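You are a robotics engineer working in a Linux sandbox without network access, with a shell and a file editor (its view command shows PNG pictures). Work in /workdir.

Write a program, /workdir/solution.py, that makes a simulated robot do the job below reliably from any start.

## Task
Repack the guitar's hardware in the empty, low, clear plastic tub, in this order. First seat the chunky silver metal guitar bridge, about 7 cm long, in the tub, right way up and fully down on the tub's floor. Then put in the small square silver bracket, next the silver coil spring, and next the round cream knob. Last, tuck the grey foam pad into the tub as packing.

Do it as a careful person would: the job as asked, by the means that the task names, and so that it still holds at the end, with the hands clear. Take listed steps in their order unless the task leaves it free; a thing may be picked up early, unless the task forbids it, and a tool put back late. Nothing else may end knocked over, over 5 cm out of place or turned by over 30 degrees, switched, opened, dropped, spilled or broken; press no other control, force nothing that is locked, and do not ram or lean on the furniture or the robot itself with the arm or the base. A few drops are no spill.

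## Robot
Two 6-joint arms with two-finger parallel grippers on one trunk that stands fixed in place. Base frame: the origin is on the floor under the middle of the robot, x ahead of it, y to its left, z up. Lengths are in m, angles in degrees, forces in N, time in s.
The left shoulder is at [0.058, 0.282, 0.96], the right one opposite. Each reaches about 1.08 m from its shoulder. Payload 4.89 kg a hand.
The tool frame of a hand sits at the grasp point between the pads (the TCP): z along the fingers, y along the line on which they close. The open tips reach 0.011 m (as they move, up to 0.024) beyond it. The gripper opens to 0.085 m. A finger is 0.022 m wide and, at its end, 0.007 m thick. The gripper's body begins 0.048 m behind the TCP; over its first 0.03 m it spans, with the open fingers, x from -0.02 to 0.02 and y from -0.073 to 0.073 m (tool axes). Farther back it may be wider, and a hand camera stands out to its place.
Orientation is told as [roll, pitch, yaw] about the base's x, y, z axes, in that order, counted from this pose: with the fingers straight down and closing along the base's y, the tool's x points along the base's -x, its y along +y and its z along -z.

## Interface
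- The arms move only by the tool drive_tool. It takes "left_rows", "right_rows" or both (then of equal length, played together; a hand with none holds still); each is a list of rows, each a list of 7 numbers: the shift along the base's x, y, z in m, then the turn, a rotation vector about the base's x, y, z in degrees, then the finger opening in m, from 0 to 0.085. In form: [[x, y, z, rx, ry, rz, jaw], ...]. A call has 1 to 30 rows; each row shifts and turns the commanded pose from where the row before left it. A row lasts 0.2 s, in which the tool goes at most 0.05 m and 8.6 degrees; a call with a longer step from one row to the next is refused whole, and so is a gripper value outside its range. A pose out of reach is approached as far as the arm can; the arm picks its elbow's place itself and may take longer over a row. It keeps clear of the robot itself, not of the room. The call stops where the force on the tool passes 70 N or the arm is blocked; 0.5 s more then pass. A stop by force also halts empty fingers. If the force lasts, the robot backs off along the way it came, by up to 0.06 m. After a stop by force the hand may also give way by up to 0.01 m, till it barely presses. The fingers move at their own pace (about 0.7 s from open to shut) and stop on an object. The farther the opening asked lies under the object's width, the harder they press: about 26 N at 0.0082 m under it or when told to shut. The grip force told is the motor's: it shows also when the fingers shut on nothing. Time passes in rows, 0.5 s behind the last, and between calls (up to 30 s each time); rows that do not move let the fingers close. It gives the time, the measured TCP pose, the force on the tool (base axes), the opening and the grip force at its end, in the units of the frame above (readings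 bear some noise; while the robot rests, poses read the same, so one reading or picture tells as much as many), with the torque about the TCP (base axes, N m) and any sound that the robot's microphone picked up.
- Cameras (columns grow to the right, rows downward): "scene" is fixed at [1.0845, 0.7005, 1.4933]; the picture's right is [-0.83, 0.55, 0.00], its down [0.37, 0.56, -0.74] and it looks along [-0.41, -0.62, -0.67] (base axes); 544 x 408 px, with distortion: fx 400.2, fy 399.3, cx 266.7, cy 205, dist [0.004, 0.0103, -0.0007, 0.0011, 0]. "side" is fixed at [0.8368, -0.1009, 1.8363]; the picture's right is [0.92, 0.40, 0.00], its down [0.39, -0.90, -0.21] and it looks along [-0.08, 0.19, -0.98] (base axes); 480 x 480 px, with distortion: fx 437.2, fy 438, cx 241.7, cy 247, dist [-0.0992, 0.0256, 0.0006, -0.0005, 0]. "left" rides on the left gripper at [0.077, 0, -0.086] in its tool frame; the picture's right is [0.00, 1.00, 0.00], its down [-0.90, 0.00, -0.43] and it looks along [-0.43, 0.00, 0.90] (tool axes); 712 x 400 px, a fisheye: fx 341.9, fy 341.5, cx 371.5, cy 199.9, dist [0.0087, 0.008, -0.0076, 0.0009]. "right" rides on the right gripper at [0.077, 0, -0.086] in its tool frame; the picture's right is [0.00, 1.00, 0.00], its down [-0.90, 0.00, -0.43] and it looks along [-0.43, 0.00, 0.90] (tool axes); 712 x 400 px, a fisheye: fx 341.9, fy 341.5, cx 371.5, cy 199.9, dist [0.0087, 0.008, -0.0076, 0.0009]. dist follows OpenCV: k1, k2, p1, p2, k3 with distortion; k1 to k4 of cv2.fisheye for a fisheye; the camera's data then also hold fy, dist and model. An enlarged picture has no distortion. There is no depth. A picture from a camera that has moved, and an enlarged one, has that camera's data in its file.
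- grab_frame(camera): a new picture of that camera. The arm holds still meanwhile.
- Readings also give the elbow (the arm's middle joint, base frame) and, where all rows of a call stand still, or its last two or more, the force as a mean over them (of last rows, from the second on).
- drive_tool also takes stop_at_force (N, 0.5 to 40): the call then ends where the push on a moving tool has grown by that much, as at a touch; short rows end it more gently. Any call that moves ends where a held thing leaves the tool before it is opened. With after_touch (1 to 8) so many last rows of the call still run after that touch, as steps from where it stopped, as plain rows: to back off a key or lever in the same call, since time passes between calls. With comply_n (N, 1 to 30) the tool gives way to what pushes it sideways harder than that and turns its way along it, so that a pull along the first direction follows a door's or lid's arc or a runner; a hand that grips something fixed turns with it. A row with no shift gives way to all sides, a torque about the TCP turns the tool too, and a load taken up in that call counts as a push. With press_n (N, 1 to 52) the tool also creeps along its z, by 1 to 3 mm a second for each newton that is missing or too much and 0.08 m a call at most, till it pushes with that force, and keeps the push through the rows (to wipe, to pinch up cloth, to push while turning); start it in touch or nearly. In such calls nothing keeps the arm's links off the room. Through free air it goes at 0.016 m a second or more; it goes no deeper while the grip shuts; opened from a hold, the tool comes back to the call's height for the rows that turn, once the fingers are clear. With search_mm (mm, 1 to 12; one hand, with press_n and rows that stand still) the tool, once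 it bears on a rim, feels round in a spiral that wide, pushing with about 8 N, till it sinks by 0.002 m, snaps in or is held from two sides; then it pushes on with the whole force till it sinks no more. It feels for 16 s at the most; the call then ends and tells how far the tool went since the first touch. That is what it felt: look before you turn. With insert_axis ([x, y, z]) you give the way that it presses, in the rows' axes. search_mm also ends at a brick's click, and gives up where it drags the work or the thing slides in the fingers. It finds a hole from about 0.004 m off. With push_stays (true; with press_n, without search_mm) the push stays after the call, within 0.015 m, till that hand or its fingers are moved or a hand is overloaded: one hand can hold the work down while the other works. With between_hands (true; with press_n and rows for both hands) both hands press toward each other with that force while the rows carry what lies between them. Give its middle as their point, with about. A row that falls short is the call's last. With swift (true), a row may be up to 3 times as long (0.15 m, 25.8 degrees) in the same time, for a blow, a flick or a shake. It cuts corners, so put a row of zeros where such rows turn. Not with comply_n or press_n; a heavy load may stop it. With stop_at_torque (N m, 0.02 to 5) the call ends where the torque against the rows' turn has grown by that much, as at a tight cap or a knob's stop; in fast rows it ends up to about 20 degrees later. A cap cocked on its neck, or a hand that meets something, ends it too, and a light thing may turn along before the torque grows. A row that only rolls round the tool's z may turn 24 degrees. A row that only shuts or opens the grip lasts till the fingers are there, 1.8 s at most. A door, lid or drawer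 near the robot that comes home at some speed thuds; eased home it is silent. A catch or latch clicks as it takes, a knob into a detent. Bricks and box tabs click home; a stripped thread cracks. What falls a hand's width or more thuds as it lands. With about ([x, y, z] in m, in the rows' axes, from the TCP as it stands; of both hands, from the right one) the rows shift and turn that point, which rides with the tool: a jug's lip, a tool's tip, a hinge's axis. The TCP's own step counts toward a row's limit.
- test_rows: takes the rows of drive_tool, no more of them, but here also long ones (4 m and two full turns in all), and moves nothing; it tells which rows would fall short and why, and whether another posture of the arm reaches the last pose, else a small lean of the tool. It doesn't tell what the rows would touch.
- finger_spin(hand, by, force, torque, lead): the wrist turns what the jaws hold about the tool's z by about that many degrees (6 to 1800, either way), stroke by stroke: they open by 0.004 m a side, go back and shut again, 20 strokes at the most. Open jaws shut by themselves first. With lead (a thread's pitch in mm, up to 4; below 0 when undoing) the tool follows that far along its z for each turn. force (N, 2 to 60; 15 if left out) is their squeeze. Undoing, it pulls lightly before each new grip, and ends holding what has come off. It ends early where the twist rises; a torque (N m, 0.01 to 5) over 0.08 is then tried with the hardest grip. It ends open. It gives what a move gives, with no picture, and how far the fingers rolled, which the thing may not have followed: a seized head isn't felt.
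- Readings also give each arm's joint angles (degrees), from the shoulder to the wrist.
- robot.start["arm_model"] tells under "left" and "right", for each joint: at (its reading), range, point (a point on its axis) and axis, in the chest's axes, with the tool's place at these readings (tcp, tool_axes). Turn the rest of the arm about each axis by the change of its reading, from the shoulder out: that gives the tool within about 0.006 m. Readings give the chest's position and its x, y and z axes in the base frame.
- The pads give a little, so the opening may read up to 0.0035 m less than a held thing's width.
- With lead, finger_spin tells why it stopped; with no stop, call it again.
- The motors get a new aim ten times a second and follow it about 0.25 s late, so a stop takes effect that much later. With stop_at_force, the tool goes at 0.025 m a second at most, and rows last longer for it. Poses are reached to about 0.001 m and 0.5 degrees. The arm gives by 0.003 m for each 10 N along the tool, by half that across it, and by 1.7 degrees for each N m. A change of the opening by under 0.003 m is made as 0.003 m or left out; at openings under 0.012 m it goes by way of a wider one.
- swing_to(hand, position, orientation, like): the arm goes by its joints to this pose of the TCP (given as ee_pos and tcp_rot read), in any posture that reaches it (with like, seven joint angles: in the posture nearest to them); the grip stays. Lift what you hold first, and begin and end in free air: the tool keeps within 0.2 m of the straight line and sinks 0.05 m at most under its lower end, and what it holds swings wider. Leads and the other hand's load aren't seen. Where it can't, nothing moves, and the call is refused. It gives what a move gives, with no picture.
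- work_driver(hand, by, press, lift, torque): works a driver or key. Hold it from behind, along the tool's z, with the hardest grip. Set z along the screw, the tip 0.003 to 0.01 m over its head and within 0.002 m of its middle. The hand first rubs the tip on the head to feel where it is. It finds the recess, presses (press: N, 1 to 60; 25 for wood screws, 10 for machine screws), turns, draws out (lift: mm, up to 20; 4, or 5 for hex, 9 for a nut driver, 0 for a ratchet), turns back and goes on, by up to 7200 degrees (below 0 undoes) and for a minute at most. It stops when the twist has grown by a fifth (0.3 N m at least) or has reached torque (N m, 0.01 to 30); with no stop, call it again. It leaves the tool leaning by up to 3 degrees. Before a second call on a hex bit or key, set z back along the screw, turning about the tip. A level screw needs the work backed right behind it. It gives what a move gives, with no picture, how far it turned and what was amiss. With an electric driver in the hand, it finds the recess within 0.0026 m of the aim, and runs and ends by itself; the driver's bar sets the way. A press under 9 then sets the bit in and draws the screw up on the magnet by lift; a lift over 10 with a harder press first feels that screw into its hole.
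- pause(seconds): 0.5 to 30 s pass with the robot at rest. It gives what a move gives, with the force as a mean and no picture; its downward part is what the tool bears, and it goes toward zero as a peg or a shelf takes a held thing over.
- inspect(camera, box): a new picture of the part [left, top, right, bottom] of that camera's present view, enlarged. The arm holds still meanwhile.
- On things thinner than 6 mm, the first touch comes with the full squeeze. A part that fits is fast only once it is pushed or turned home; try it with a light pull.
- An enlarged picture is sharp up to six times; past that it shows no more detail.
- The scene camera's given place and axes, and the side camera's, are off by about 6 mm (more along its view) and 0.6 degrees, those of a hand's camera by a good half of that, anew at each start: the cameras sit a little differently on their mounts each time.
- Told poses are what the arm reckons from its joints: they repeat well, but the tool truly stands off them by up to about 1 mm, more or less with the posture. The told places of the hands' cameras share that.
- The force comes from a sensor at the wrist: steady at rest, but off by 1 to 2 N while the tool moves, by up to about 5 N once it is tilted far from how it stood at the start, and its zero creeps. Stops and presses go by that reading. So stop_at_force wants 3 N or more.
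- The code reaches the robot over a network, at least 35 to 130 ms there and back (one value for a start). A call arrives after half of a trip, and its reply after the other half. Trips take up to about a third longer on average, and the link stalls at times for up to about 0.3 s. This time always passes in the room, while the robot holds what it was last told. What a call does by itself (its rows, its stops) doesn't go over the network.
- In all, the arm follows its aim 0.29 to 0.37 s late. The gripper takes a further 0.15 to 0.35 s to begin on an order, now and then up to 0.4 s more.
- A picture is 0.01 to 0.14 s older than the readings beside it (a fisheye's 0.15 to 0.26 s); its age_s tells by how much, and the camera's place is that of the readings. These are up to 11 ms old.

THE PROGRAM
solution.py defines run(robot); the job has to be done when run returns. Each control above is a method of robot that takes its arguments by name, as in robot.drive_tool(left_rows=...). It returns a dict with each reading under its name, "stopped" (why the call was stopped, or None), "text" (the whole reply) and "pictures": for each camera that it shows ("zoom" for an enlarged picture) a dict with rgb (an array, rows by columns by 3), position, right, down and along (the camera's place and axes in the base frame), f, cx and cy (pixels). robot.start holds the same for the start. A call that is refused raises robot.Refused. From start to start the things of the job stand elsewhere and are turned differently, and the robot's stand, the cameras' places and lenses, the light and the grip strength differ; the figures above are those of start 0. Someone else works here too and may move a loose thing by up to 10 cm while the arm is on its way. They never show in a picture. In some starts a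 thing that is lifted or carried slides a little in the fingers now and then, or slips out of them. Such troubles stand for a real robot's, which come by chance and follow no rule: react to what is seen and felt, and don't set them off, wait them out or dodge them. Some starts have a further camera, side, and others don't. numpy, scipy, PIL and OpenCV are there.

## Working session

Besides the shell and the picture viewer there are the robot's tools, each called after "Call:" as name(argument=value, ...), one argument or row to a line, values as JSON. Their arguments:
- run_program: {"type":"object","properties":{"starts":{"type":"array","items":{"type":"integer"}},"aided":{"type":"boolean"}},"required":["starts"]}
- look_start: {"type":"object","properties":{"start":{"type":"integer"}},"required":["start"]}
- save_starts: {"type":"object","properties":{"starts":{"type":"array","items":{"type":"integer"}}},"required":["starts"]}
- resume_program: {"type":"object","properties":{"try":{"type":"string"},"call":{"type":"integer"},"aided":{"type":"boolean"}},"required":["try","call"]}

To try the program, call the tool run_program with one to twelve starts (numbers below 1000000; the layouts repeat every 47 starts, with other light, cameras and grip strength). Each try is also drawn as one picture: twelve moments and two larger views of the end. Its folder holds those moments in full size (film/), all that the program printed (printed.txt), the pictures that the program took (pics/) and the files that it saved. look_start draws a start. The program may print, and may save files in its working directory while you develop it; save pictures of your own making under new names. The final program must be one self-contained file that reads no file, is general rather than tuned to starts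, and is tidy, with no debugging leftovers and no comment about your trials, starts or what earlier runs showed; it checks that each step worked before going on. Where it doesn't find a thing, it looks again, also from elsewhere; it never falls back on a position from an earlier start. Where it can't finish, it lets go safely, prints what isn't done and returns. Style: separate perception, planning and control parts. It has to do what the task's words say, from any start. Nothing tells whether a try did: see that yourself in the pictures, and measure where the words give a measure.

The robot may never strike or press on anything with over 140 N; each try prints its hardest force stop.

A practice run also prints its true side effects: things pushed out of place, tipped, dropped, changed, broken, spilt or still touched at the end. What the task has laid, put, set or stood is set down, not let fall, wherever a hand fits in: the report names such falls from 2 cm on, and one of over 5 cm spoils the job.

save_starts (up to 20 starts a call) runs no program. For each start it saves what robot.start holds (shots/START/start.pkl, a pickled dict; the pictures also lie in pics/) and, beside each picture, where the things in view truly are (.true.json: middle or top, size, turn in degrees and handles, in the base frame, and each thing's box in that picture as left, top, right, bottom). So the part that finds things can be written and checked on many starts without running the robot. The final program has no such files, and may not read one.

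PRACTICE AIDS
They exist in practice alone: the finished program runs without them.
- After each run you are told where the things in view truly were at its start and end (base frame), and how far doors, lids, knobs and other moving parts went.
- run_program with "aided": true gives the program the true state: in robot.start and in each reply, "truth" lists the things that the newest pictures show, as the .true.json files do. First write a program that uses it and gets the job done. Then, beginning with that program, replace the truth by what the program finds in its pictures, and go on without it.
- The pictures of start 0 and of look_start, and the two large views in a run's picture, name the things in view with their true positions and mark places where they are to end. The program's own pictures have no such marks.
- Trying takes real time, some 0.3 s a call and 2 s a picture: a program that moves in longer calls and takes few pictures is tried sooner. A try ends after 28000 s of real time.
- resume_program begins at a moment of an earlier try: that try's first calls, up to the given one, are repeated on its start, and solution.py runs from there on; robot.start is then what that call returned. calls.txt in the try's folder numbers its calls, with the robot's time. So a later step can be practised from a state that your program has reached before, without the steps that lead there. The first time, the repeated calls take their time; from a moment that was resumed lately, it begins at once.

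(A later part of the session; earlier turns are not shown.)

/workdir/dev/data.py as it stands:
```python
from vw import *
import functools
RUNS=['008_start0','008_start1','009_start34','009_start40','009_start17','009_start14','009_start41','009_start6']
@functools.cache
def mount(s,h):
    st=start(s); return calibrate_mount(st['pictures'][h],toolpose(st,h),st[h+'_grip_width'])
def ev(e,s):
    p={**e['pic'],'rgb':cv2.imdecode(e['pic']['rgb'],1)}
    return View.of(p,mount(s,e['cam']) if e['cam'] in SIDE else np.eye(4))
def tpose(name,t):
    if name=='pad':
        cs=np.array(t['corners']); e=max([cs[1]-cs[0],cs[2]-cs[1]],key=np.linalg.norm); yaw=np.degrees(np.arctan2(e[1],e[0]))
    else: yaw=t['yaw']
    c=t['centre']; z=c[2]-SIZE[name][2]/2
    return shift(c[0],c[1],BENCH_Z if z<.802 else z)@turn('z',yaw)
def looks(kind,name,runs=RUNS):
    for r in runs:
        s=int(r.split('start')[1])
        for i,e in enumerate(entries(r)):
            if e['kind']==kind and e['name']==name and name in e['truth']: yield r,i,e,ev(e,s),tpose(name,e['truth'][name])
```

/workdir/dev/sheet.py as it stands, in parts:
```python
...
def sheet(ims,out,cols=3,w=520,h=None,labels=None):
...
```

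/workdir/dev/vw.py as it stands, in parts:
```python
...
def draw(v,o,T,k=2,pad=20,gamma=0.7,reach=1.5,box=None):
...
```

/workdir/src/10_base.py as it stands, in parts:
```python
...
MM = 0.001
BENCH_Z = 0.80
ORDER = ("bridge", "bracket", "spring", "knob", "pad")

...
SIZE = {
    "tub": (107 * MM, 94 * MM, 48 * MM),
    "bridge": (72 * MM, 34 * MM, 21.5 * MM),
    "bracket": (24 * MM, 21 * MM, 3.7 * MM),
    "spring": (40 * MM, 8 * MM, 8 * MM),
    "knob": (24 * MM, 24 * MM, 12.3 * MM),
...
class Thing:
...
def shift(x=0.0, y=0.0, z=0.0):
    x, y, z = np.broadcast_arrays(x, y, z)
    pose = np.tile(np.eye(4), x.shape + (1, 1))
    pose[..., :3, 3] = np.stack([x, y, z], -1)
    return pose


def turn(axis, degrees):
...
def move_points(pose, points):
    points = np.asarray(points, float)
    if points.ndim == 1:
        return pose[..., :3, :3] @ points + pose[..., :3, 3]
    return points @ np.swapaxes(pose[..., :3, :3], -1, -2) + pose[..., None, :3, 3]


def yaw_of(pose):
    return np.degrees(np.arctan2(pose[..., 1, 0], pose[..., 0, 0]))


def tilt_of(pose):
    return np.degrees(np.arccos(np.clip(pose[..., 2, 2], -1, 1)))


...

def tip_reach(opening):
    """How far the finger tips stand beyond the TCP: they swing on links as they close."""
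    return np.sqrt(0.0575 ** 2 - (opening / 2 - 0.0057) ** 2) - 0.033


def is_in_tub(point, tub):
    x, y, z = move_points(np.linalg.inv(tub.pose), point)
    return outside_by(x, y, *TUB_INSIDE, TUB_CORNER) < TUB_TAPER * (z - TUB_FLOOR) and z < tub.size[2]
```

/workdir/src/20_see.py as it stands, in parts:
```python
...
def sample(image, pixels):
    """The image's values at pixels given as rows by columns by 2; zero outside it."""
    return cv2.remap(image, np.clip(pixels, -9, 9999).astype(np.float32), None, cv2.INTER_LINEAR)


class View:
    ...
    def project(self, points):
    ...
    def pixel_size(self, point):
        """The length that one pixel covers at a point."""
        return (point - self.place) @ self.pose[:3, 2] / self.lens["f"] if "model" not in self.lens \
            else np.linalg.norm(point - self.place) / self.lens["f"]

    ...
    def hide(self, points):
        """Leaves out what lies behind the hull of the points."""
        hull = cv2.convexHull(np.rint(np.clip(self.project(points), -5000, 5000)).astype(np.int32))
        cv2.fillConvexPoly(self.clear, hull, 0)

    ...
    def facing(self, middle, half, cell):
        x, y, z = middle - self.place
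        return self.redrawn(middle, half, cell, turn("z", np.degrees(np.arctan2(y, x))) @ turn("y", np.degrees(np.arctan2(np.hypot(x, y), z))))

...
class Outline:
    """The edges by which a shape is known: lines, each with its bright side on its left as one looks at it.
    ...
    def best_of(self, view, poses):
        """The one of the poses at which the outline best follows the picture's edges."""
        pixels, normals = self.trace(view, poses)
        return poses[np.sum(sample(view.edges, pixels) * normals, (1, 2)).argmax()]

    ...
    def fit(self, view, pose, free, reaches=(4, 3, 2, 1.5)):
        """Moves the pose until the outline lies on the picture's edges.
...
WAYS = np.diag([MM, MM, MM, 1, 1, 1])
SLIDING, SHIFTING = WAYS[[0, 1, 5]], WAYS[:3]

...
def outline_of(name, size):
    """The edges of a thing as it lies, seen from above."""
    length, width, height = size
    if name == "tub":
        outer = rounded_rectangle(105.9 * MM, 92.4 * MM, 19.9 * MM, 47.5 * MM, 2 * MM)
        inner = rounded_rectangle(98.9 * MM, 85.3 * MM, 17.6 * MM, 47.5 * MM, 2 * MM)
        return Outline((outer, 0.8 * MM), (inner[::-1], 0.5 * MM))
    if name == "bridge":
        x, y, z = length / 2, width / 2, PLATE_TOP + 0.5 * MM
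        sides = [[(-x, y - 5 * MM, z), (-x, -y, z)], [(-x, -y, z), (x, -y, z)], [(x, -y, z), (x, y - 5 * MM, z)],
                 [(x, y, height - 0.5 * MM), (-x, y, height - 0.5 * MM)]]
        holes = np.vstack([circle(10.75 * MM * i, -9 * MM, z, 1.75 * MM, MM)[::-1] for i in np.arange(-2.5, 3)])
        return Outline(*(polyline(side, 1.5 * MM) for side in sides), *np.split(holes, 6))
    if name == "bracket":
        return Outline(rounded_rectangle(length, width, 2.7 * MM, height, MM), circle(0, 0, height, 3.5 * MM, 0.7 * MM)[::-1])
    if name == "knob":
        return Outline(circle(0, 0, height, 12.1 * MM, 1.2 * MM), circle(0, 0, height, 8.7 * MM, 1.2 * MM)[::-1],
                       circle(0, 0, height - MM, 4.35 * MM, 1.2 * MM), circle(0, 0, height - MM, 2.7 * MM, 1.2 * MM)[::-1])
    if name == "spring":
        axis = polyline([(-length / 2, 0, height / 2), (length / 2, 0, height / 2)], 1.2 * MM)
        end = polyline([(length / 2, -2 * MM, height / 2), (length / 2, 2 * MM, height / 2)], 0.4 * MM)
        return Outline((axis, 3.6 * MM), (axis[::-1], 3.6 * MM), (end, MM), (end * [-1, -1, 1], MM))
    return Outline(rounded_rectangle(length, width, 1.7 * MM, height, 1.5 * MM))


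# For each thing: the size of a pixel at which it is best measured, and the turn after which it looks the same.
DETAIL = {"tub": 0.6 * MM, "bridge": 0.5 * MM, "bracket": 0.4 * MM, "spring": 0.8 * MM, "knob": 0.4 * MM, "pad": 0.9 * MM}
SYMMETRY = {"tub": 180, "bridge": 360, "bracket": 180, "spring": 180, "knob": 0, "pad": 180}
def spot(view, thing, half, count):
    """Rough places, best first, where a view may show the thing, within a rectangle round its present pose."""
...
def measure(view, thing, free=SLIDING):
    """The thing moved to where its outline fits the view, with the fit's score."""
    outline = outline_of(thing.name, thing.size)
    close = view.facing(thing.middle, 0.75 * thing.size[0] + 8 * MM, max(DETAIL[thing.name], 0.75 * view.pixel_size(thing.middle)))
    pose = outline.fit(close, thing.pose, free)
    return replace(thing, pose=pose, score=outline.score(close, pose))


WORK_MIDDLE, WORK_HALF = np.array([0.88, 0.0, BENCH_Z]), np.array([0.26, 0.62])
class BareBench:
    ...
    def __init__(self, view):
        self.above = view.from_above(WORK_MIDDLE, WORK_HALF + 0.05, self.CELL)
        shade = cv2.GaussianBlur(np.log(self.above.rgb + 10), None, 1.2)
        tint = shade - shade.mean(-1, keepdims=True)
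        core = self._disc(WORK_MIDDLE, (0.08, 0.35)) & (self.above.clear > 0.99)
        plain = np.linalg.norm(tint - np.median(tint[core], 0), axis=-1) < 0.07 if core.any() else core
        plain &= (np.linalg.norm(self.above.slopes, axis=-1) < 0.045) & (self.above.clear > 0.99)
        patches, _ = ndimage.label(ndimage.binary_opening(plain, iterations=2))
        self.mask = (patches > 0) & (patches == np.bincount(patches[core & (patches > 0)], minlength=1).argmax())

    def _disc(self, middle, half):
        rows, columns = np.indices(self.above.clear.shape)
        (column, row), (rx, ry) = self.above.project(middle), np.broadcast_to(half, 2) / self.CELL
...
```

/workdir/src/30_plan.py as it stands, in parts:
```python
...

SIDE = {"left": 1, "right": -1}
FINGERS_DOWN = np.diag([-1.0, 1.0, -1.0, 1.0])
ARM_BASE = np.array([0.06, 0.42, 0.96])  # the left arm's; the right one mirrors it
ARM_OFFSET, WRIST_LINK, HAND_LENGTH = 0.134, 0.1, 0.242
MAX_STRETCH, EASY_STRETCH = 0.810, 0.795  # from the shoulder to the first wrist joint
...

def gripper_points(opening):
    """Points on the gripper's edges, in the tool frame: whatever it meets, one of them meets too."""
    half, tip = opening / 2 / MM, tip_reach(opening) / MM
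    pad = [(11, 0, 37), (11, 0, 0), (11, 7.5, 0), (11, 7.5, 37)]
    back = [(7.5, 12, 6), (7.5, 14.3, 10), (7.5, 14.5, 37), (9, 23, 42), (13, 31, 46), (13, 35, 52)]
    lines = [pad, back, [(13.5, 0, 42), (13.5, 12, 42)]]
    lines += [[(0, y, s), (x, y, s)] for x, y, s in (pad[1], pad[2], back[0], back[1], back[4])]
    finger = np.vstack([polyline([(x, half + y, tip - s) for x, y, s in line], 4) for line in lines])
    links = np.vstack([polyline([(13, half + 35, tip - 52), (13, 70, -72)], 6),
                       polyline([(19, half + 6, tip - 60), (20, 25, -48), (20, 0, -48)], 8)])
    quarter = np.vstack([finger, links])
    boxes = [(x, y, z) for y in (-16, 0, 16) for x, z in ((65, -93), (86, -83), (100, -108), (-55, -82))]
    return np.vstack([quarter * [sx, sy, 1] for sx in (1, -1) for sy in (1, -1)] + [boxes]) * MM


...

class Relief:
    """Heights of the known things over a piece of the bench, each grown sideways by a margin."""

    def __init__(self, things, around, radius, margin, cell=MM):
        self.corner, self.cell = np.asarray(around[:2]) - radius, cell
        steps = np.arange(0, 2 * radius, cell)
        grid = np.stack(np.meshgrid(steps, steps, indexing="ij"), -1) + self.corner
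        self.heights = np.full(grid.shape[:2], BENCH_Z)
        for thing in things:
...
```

View /workdir/view/a.png

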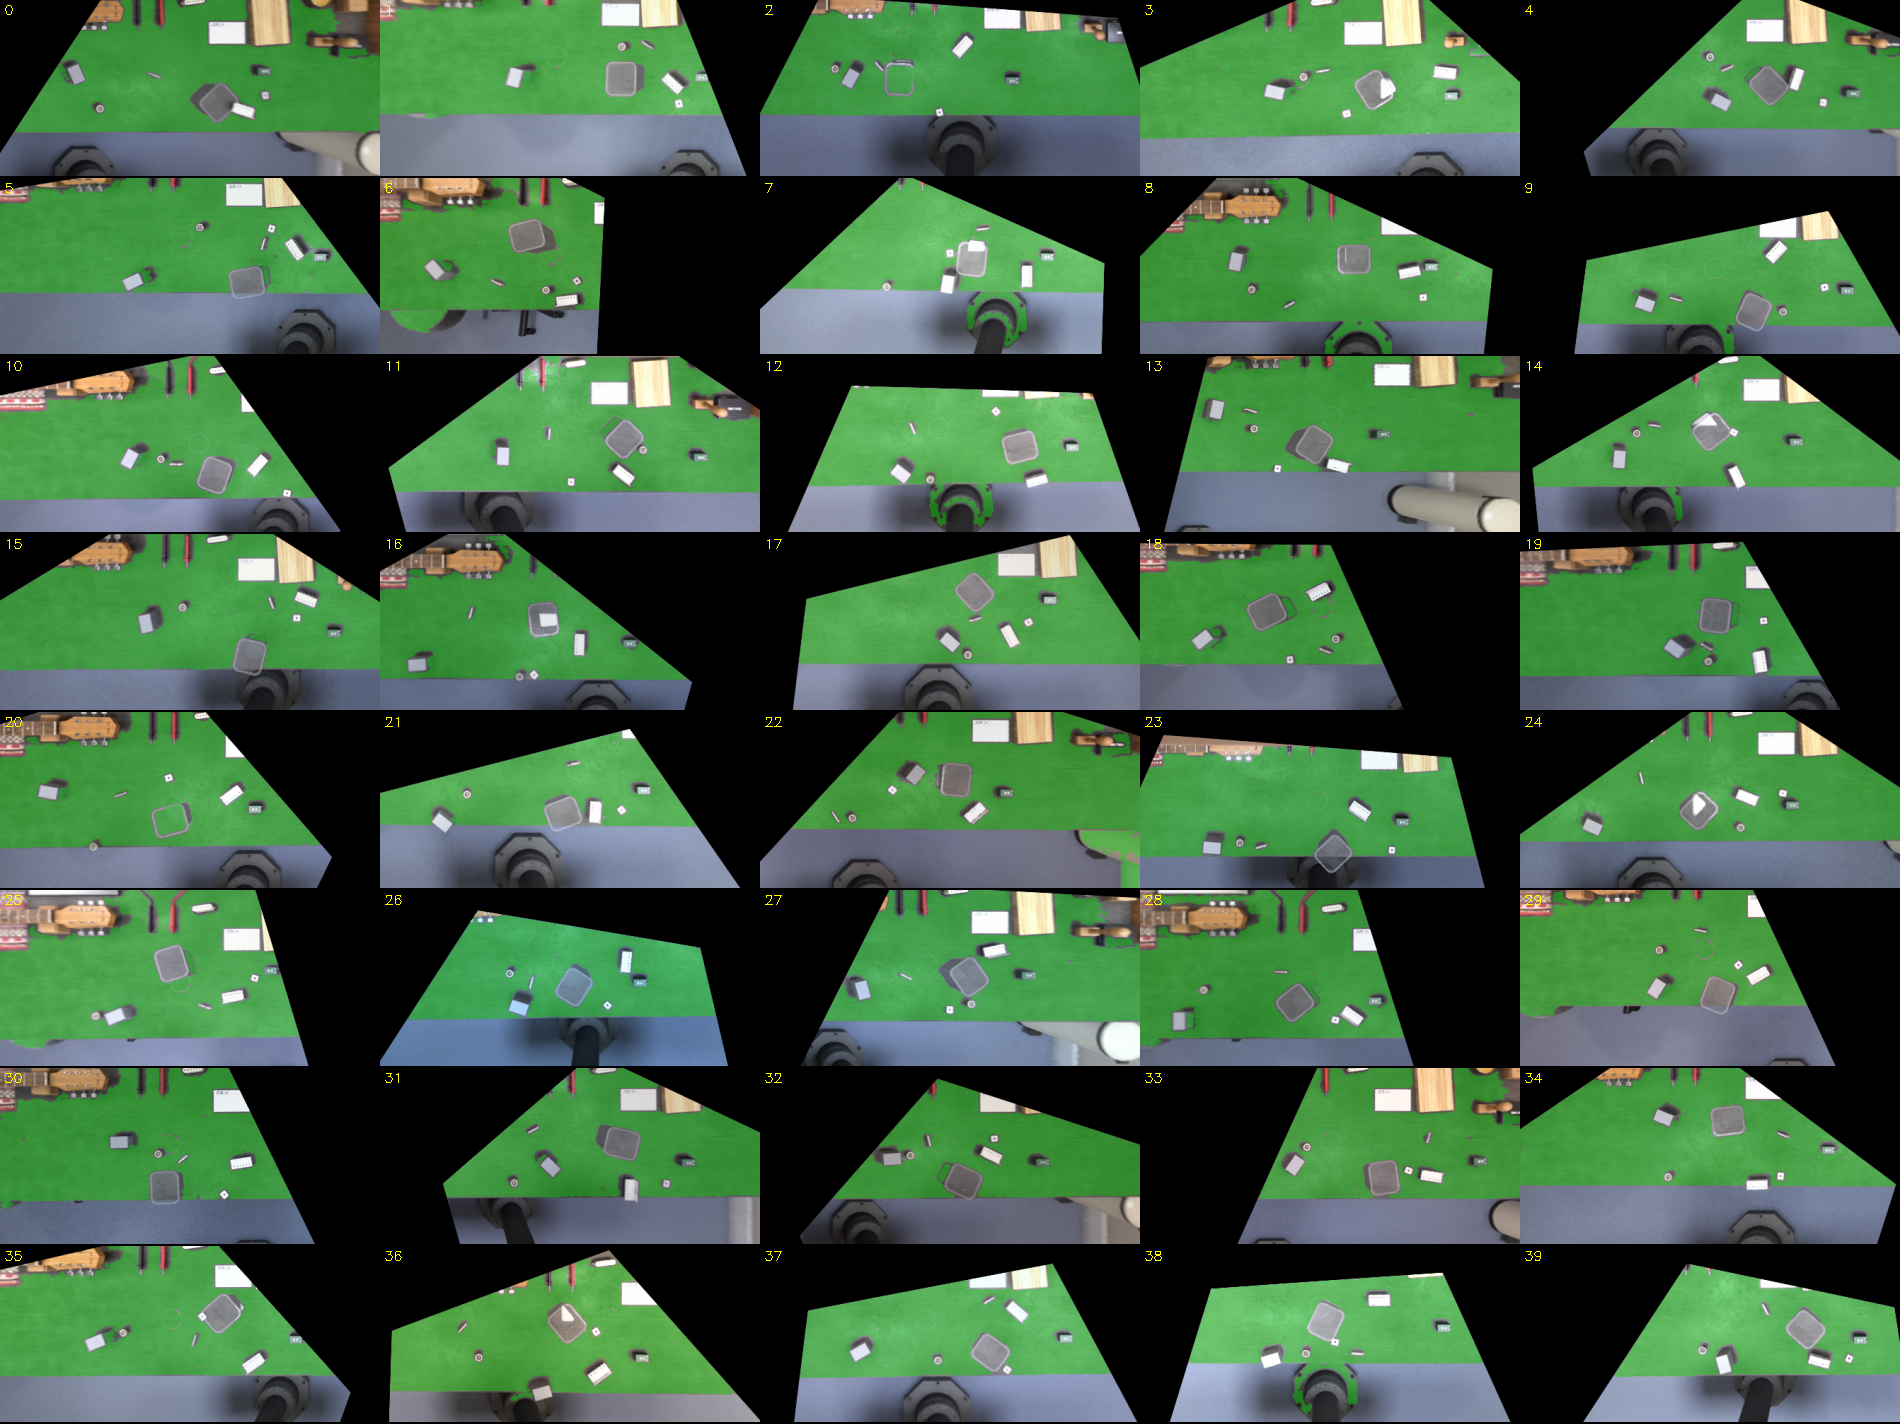

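```bash
cd /workdir; python - <<'E'
s=open('src/20_see.py').read()
s=s.replace("""minlength=1).argmax())
""","""minlength=1).argmax())
        if self.mask.any():  # whatever looks like bench beyond its front edge is not
            self.mask[:, :int(np.median(self.mask.argmax(1)[self.mask.any(1)]))] = False
""")
open('src/20_see.py','w').write(s)
p=open('src/30_plan.py').read()
a=p.index('def gripper_points'); b=p.index('class Relief')
blk=p[a:b]; p=p[:a]+p[b:]
p=p.replace('FINGERS_DOWN = np.diag([-1.0, 1.0, -1.0, 1.0])\n','').replace('SIDE = {"left": 1, "right": -1}\n','')
open('src/30_plan.py','w').write(p)
s=open('src/10_base.py').read()
s=s.replace('def is_in_tub',blk+'def is_in_tub')
s=s.replace('''ORDER = (''','''SIDE = {"left": 1, "right": -1}
FINGERS_DOWN = np.diag([-1.0, 1.0, -1.0, 1.0])
WIDE_OPEN = 0.085
ORDER = (''')
s=s.replace('''def tip_reach(''','''def tool_in(reading, hand):
    """The tool's pose as a reading of the robot tells it."""
    pose = shift(*reading[hand + "_ee_pos"])
    pose[:3, :3] = Rotation.from_euler("xyz", reading[hand + "_tcp_rot"], degrees=True).as_matrix()
    return pose @ FINGERS_DOWN


def tip_reach(''')
open('src/10_base.py','w').write(s)
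s=open('src/20_see.py').read()
s+='''

def hide_gripper(view, tool, opening):
    points = gripper_points(opening)
    _, y, z = points.T
    knuckle = tip_reach(opening) - 38 * MM
    for side, (low, high) in product((1, -1), ((knuckle, 1), (-0.075, knuckle + 4 * MM))):
        view.hide(move_points(tool, points[(side * y >= 0) & (z > low) & (z < high)]))


def hide_thing(view, thing):
    view.hide(move_points(thing.pose, np.array(list(product((-0.55, 0.55), (-0.55, 0.55), (0, 1)))) * thing.size))


def best_match(view, thing, half, free=SLIDING, count=3):
    """The best fit of the thing within a distance of its present pose."""
    return max((measure(view, hit, free) for hit in spot(view, thing, half, count)), key=lambda hit: hit.score)
'''
open('src/20_see.py','w').write(s)
E
cd dev; cat >> data.py <<'E'
def masked(e,v,held=True):
    if e['tool'] is not None:
        hide_gripper(v,e['tool'],e['width'])
        if e['held'] and held: hide_thing(v,Thing(e['held'],e['tool']@np.linalg.inv(e['grip']),SIZE[e['held']]))
    return v
def err(T,P):
    d=np.linalg.inv(T)@P; return np.r_[d[:3,3]/MM,(yaw_of(d)+90)%180-90,tilt_of(d)]
np.set_printoptions(precision=2,suppress=True,linewidth=170)
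E
cat > close1.py <<'E'
from data import *
import time
rng=np.random.default_rng(0); W=[]
for kind in ('far','close'):
  for n in SIZE:
    for free in ([SLIDING] if kind=='far' or n not in('tub','bridge') else [SLIDING,WAYS[[0,1,2,5]],WAYS]):
        E=[];S=[];t=time.time()
        for r,i,e,v,T in looks(kind,n):
            masked(e,v); m=best_match(v,Thing(n,shift(*rng.uniform(-.015,.015,2),0)@T@turn('z',rng.uniform(-20,20)),SIZE[n]),0.04,free)
            E.append(err(T,m.pose)); S.append(m.score)
            if free is SLIDING or n=='tub' and len(free)==4: 
                c=v.facing(m.middle,.75*m.size[0]+.008,max(DETAIL[n],.75*v.pixel_size(m.middle))); W.append((m.score,f'{r[4:]} {i} {kind} {n} {m.score:.2f}',draw(c,outline_of(n,m.size),m.pose,300,pad=8)))
        print(kind,n,len(free),len(S),'t%.2f'%((time.time()-t)/len(S)),np.mean(E,0),np.std(E,0),np.abs(E).max(0),np.sort(S)[:3],'%.2f'%np.median(S))
W.sort(key=lambda w:w[0]); sheet([w[2] for w in W[:18]],'../view/a.png',6,300,None,[w[1] for w in W[:18]])
E
python close1.py
```

```text
far tub 3 8 t0.43 [-2.47  5.86  0.   -0.07  0.  ] [7.01 5.92 0.   0.81 0.  ] [13.02 14.53  0.    1.91  0.  ] [0.47 0.59 0.64] 0.66
far bridge 3 10 t0.52 [-3.05  1.95  0.   -0.12  0.  ] [5.51 6.93 0.   0.4  0.  ] [11.02 11.45  0.    0.61  0.  ] [0.91 0.94 0.94] 0.96
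far bracket 3 9 t0.09 [3.44 6.21 0.   0.02 0.  ] [6.51 3.26 0.   0.58 0.  ] [13.46 11.06  0.    0.97  0.  ] [0.93 0.94 0.96] 0.96
far spring 3 8 t0.06 [-0.99  1.21  0.   -0.25  0.  ] [7.96 4.72 0.   0.59 0.  ] [14.21  8.1   0.    1.51  0.  ] [0.43 0.68 0.68] 0.81
far knob 3 8 t0.04 [-4.93 -4.16  0.    1.3   0.  ] [ 6.06  4.13  0.   15.5   0.  ] [13.98 10.04  0.   28.83  0.  ] [0.92 0.95 0.96] 0.96
far pad 3 8 t0.08 [ 0.17 -2.91  0.   -0.12  0.  ] [10.35  9.62  0.    0.65  0.  ] [22.8  22.68  0.    1.03  0.  ] [0.92 0.94 0.94] 0.94
close tub 3 80 t0.48 [-0.04  0.16  0.    0.01  0.  ] [0.77 1.1  0.   0.41 0.  ] [1.72 3.92 0.   0.94 0.  ] [0.43 0.43 0.46] 0.83
close tub 4 80 t0.40 [-0.14  0.33  0.41  0.05  0.  ] [0.76 1.08 0.81 0.4  0.  ] [1.62 3.57 2.1  0.9  0.  ] [0.5  0.71 0.71] 0.84
close tub 6 80 t0.38 [-0.08  0.28  0.4   0.05  0.3 ] [0.61 1.14 0.77 0.35 0.19] [1.54 3.09 2.02 0.8  1.19] [0.54 0.71 0.72] 0.84
close bridge 3 10 t0.52 [-0.55 -0.65  0.    0.03  0.  ] [0.75 0.48 0.   0.56 0.  ] [1.87 1.64 0.   0.9  0.  ] [0.89 0.95 0.96] 0.96
close bridge 4 10 t0.51 [-0.17 -0.61  0.57  0.07  0.  ] [0.86 0.48 0.6  0.5  0.  ] [1.47 1.63 1.75 0.89 0.  ] [0.95 0.96 0.96] 0.96
close bridge 6 10 t0.51 [-0.19 -0.61  0.81  0.06  0.45] [1.19 0.5  0.6  0.49 0.15] [1.94 1.6  2.11 0.86 0.66] [0.95 0.96 0.96] 0.96
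close bracket 3 9 t0.15 [-0.74 -0.28  0.    0.04  0.  ] [0.56 0.47 0.   0.43 0.  ] [1.48 0.92 0.   1.   0.  ] [0.87 0.88 0.92] 0.94
close spring 3 8 t0.08 [ 0.26 -0.02  0.    0.08  0.  ] [2.74 0.56 0.   0.61 0.  ] [6.43 0.94 0.   1.09 0.  ] [0.79 0.82 0.86] 0.88
close knob 3 8 t0.05 [ 0.39  0.03  0.   -4.31  0.  ] [ 0.65  0.93  0.   10.04  0.  ] [ 1.58  1.67  0.   24.62  0.  ] [0.9  0.91 0.95] 0.95
close pad 3 10 t0.15 [ 0.26 -0.09  0.    0.24  0.  ] [0.56 1.26 0.   0.48 0.  ] [0.98 1.94 0.   1.14 0.  ] [0.88 0.89 0.89] 0.91
```

View /workdir/view/a.png

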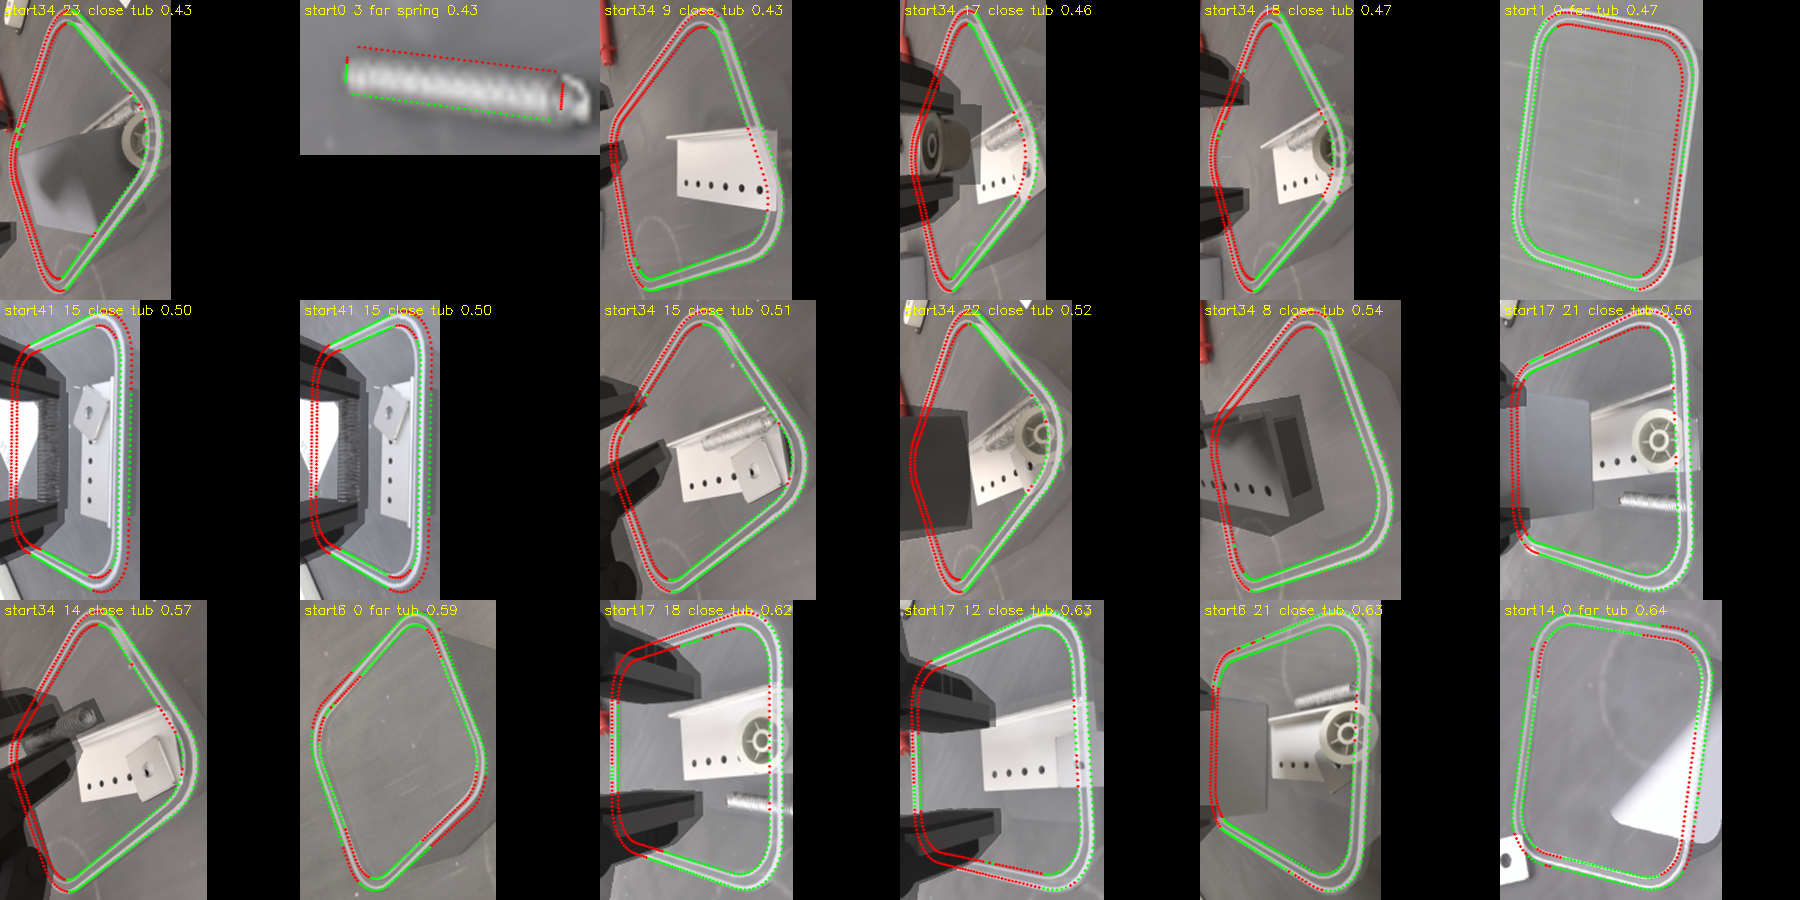

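```bash
cd /workdir; python - <<'E'
s=open('src/20_see.py').read()
s=s.replace('''    pose = outline.fit(close, thing.pose, free)
    return''','''    pose = outline.fit(close, thing.pose, free)
    hops = np.array(list(product(range(-6, 7), repeat=2))) * DETAIL[thing.name] * 1.3
    pose = outline.fit(close, outline.best_of(close, pose @ shift(*hops.T)), free, reaches=(2.5, 2, 1.5))
    return''')
s=s.replace("SLIDING, SHIFTING = WAYS[[0, 1, 5]], WAYS[:3]","SLIDING, SHIFTING, LEVEL = WAYS[[0, 1, 5]], WAYS[:3], WAYS[[0, 1, 2, 5]]")
s=s.replace('Outline((axis, 3.6 * MM), (axis[::-1], 3.6 * MM), (end, MM), (end * [-1, -1, 1], MM))','Outline((axis, 3.3 * MM), (axis[::-1], 3.3 * MM), (end, 1.5 * MM), (end * [-1, -1, 1], 1.5 * MM))').replace('"spring": 0.8 * MM','"spring": 1.0 * MM')
open('src/20_see.py','w').write(s)
E
cd dev; cat > close2.py <<'E'
from data import *
rng=np.random.default_rng(0); W=[];lab=[]
for kind in ('far','close'):
    for r,i,e,v,T in looks(kind,'spring'):
        masked(e,v); t0=Thing('spring',shift(*rng.uniform(-.015,.015,2),0)@T@turn('z',rng.uniform(-20,20)),SIZE['spring'])
        h=spot(v,t0,0.04,1)[0]; m=measure(v,h); c=v.facing(m.middle,.035,.25*MM)
        P=move_points(m.pose,np.stack(np.broadcast_arrays(np.linspace(-16,16,160)[None],np.array([-1.5,0,1.5])[:,None],6.),-1).reshape(-1,3)*MM)
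        g=sample(np.log(v.rgb.mean(-1)+10),v.project(P).reshape(3,160,2)); F=np.abs(np.fft.rfft((g-g.mean(1,keepdims=True))*np.hanning(160),axis=1)).mean(0)/40
        W.append(draw(c,outline_of('spring',m.size),m.pose,1,pad=200,reach=6)); lab.append(f'{err(T,h.pose)[0]:.1f} {err(T,m.pose)[0]:.1f} s{m.score:.2f} k{F[12:].argmax()+12} {F[12:].max():.3f}')
sheet(W,'../view/a.png',6,290,None,lab)
for kind in ('far','close'):
        E=[];S=[]
        for r,i,e,v,T in looks(kind,'tub'):
            masked(e,v); m=best_match(v,Thing('tub',shift(*rng.uniform(-.015,.015,2),0)@T@turn('z',rng.uniform(-20,20)),SIZE['tub']),0.04,LEVEL,1)
            E.append(err(T,m.pose)); S.append(m.score)
        print(kind,len(S),np.mean(E,0),np.std(E,0),np.abs(E).max(0),np.sort(S)[:3],'%.2f'%np.median(S))
E
python close2.py
```

```text
far 8 [-0.76  2.77  1.37  0.07  0.  ] [7.17 5.28 8.04 0.34 0.  ] [11.    9.   12.46  0.76  0.  ] [0.79 0.81 0.85] 0.87
close 80 [-0.15  0.29  0.41  0.05  0.  ] [0.75 1.01 0.81 0.4  0.  ] [1.59 2.3  2.1  0.9  0.  ] [0.65 0.71 0.72] 0.84
```

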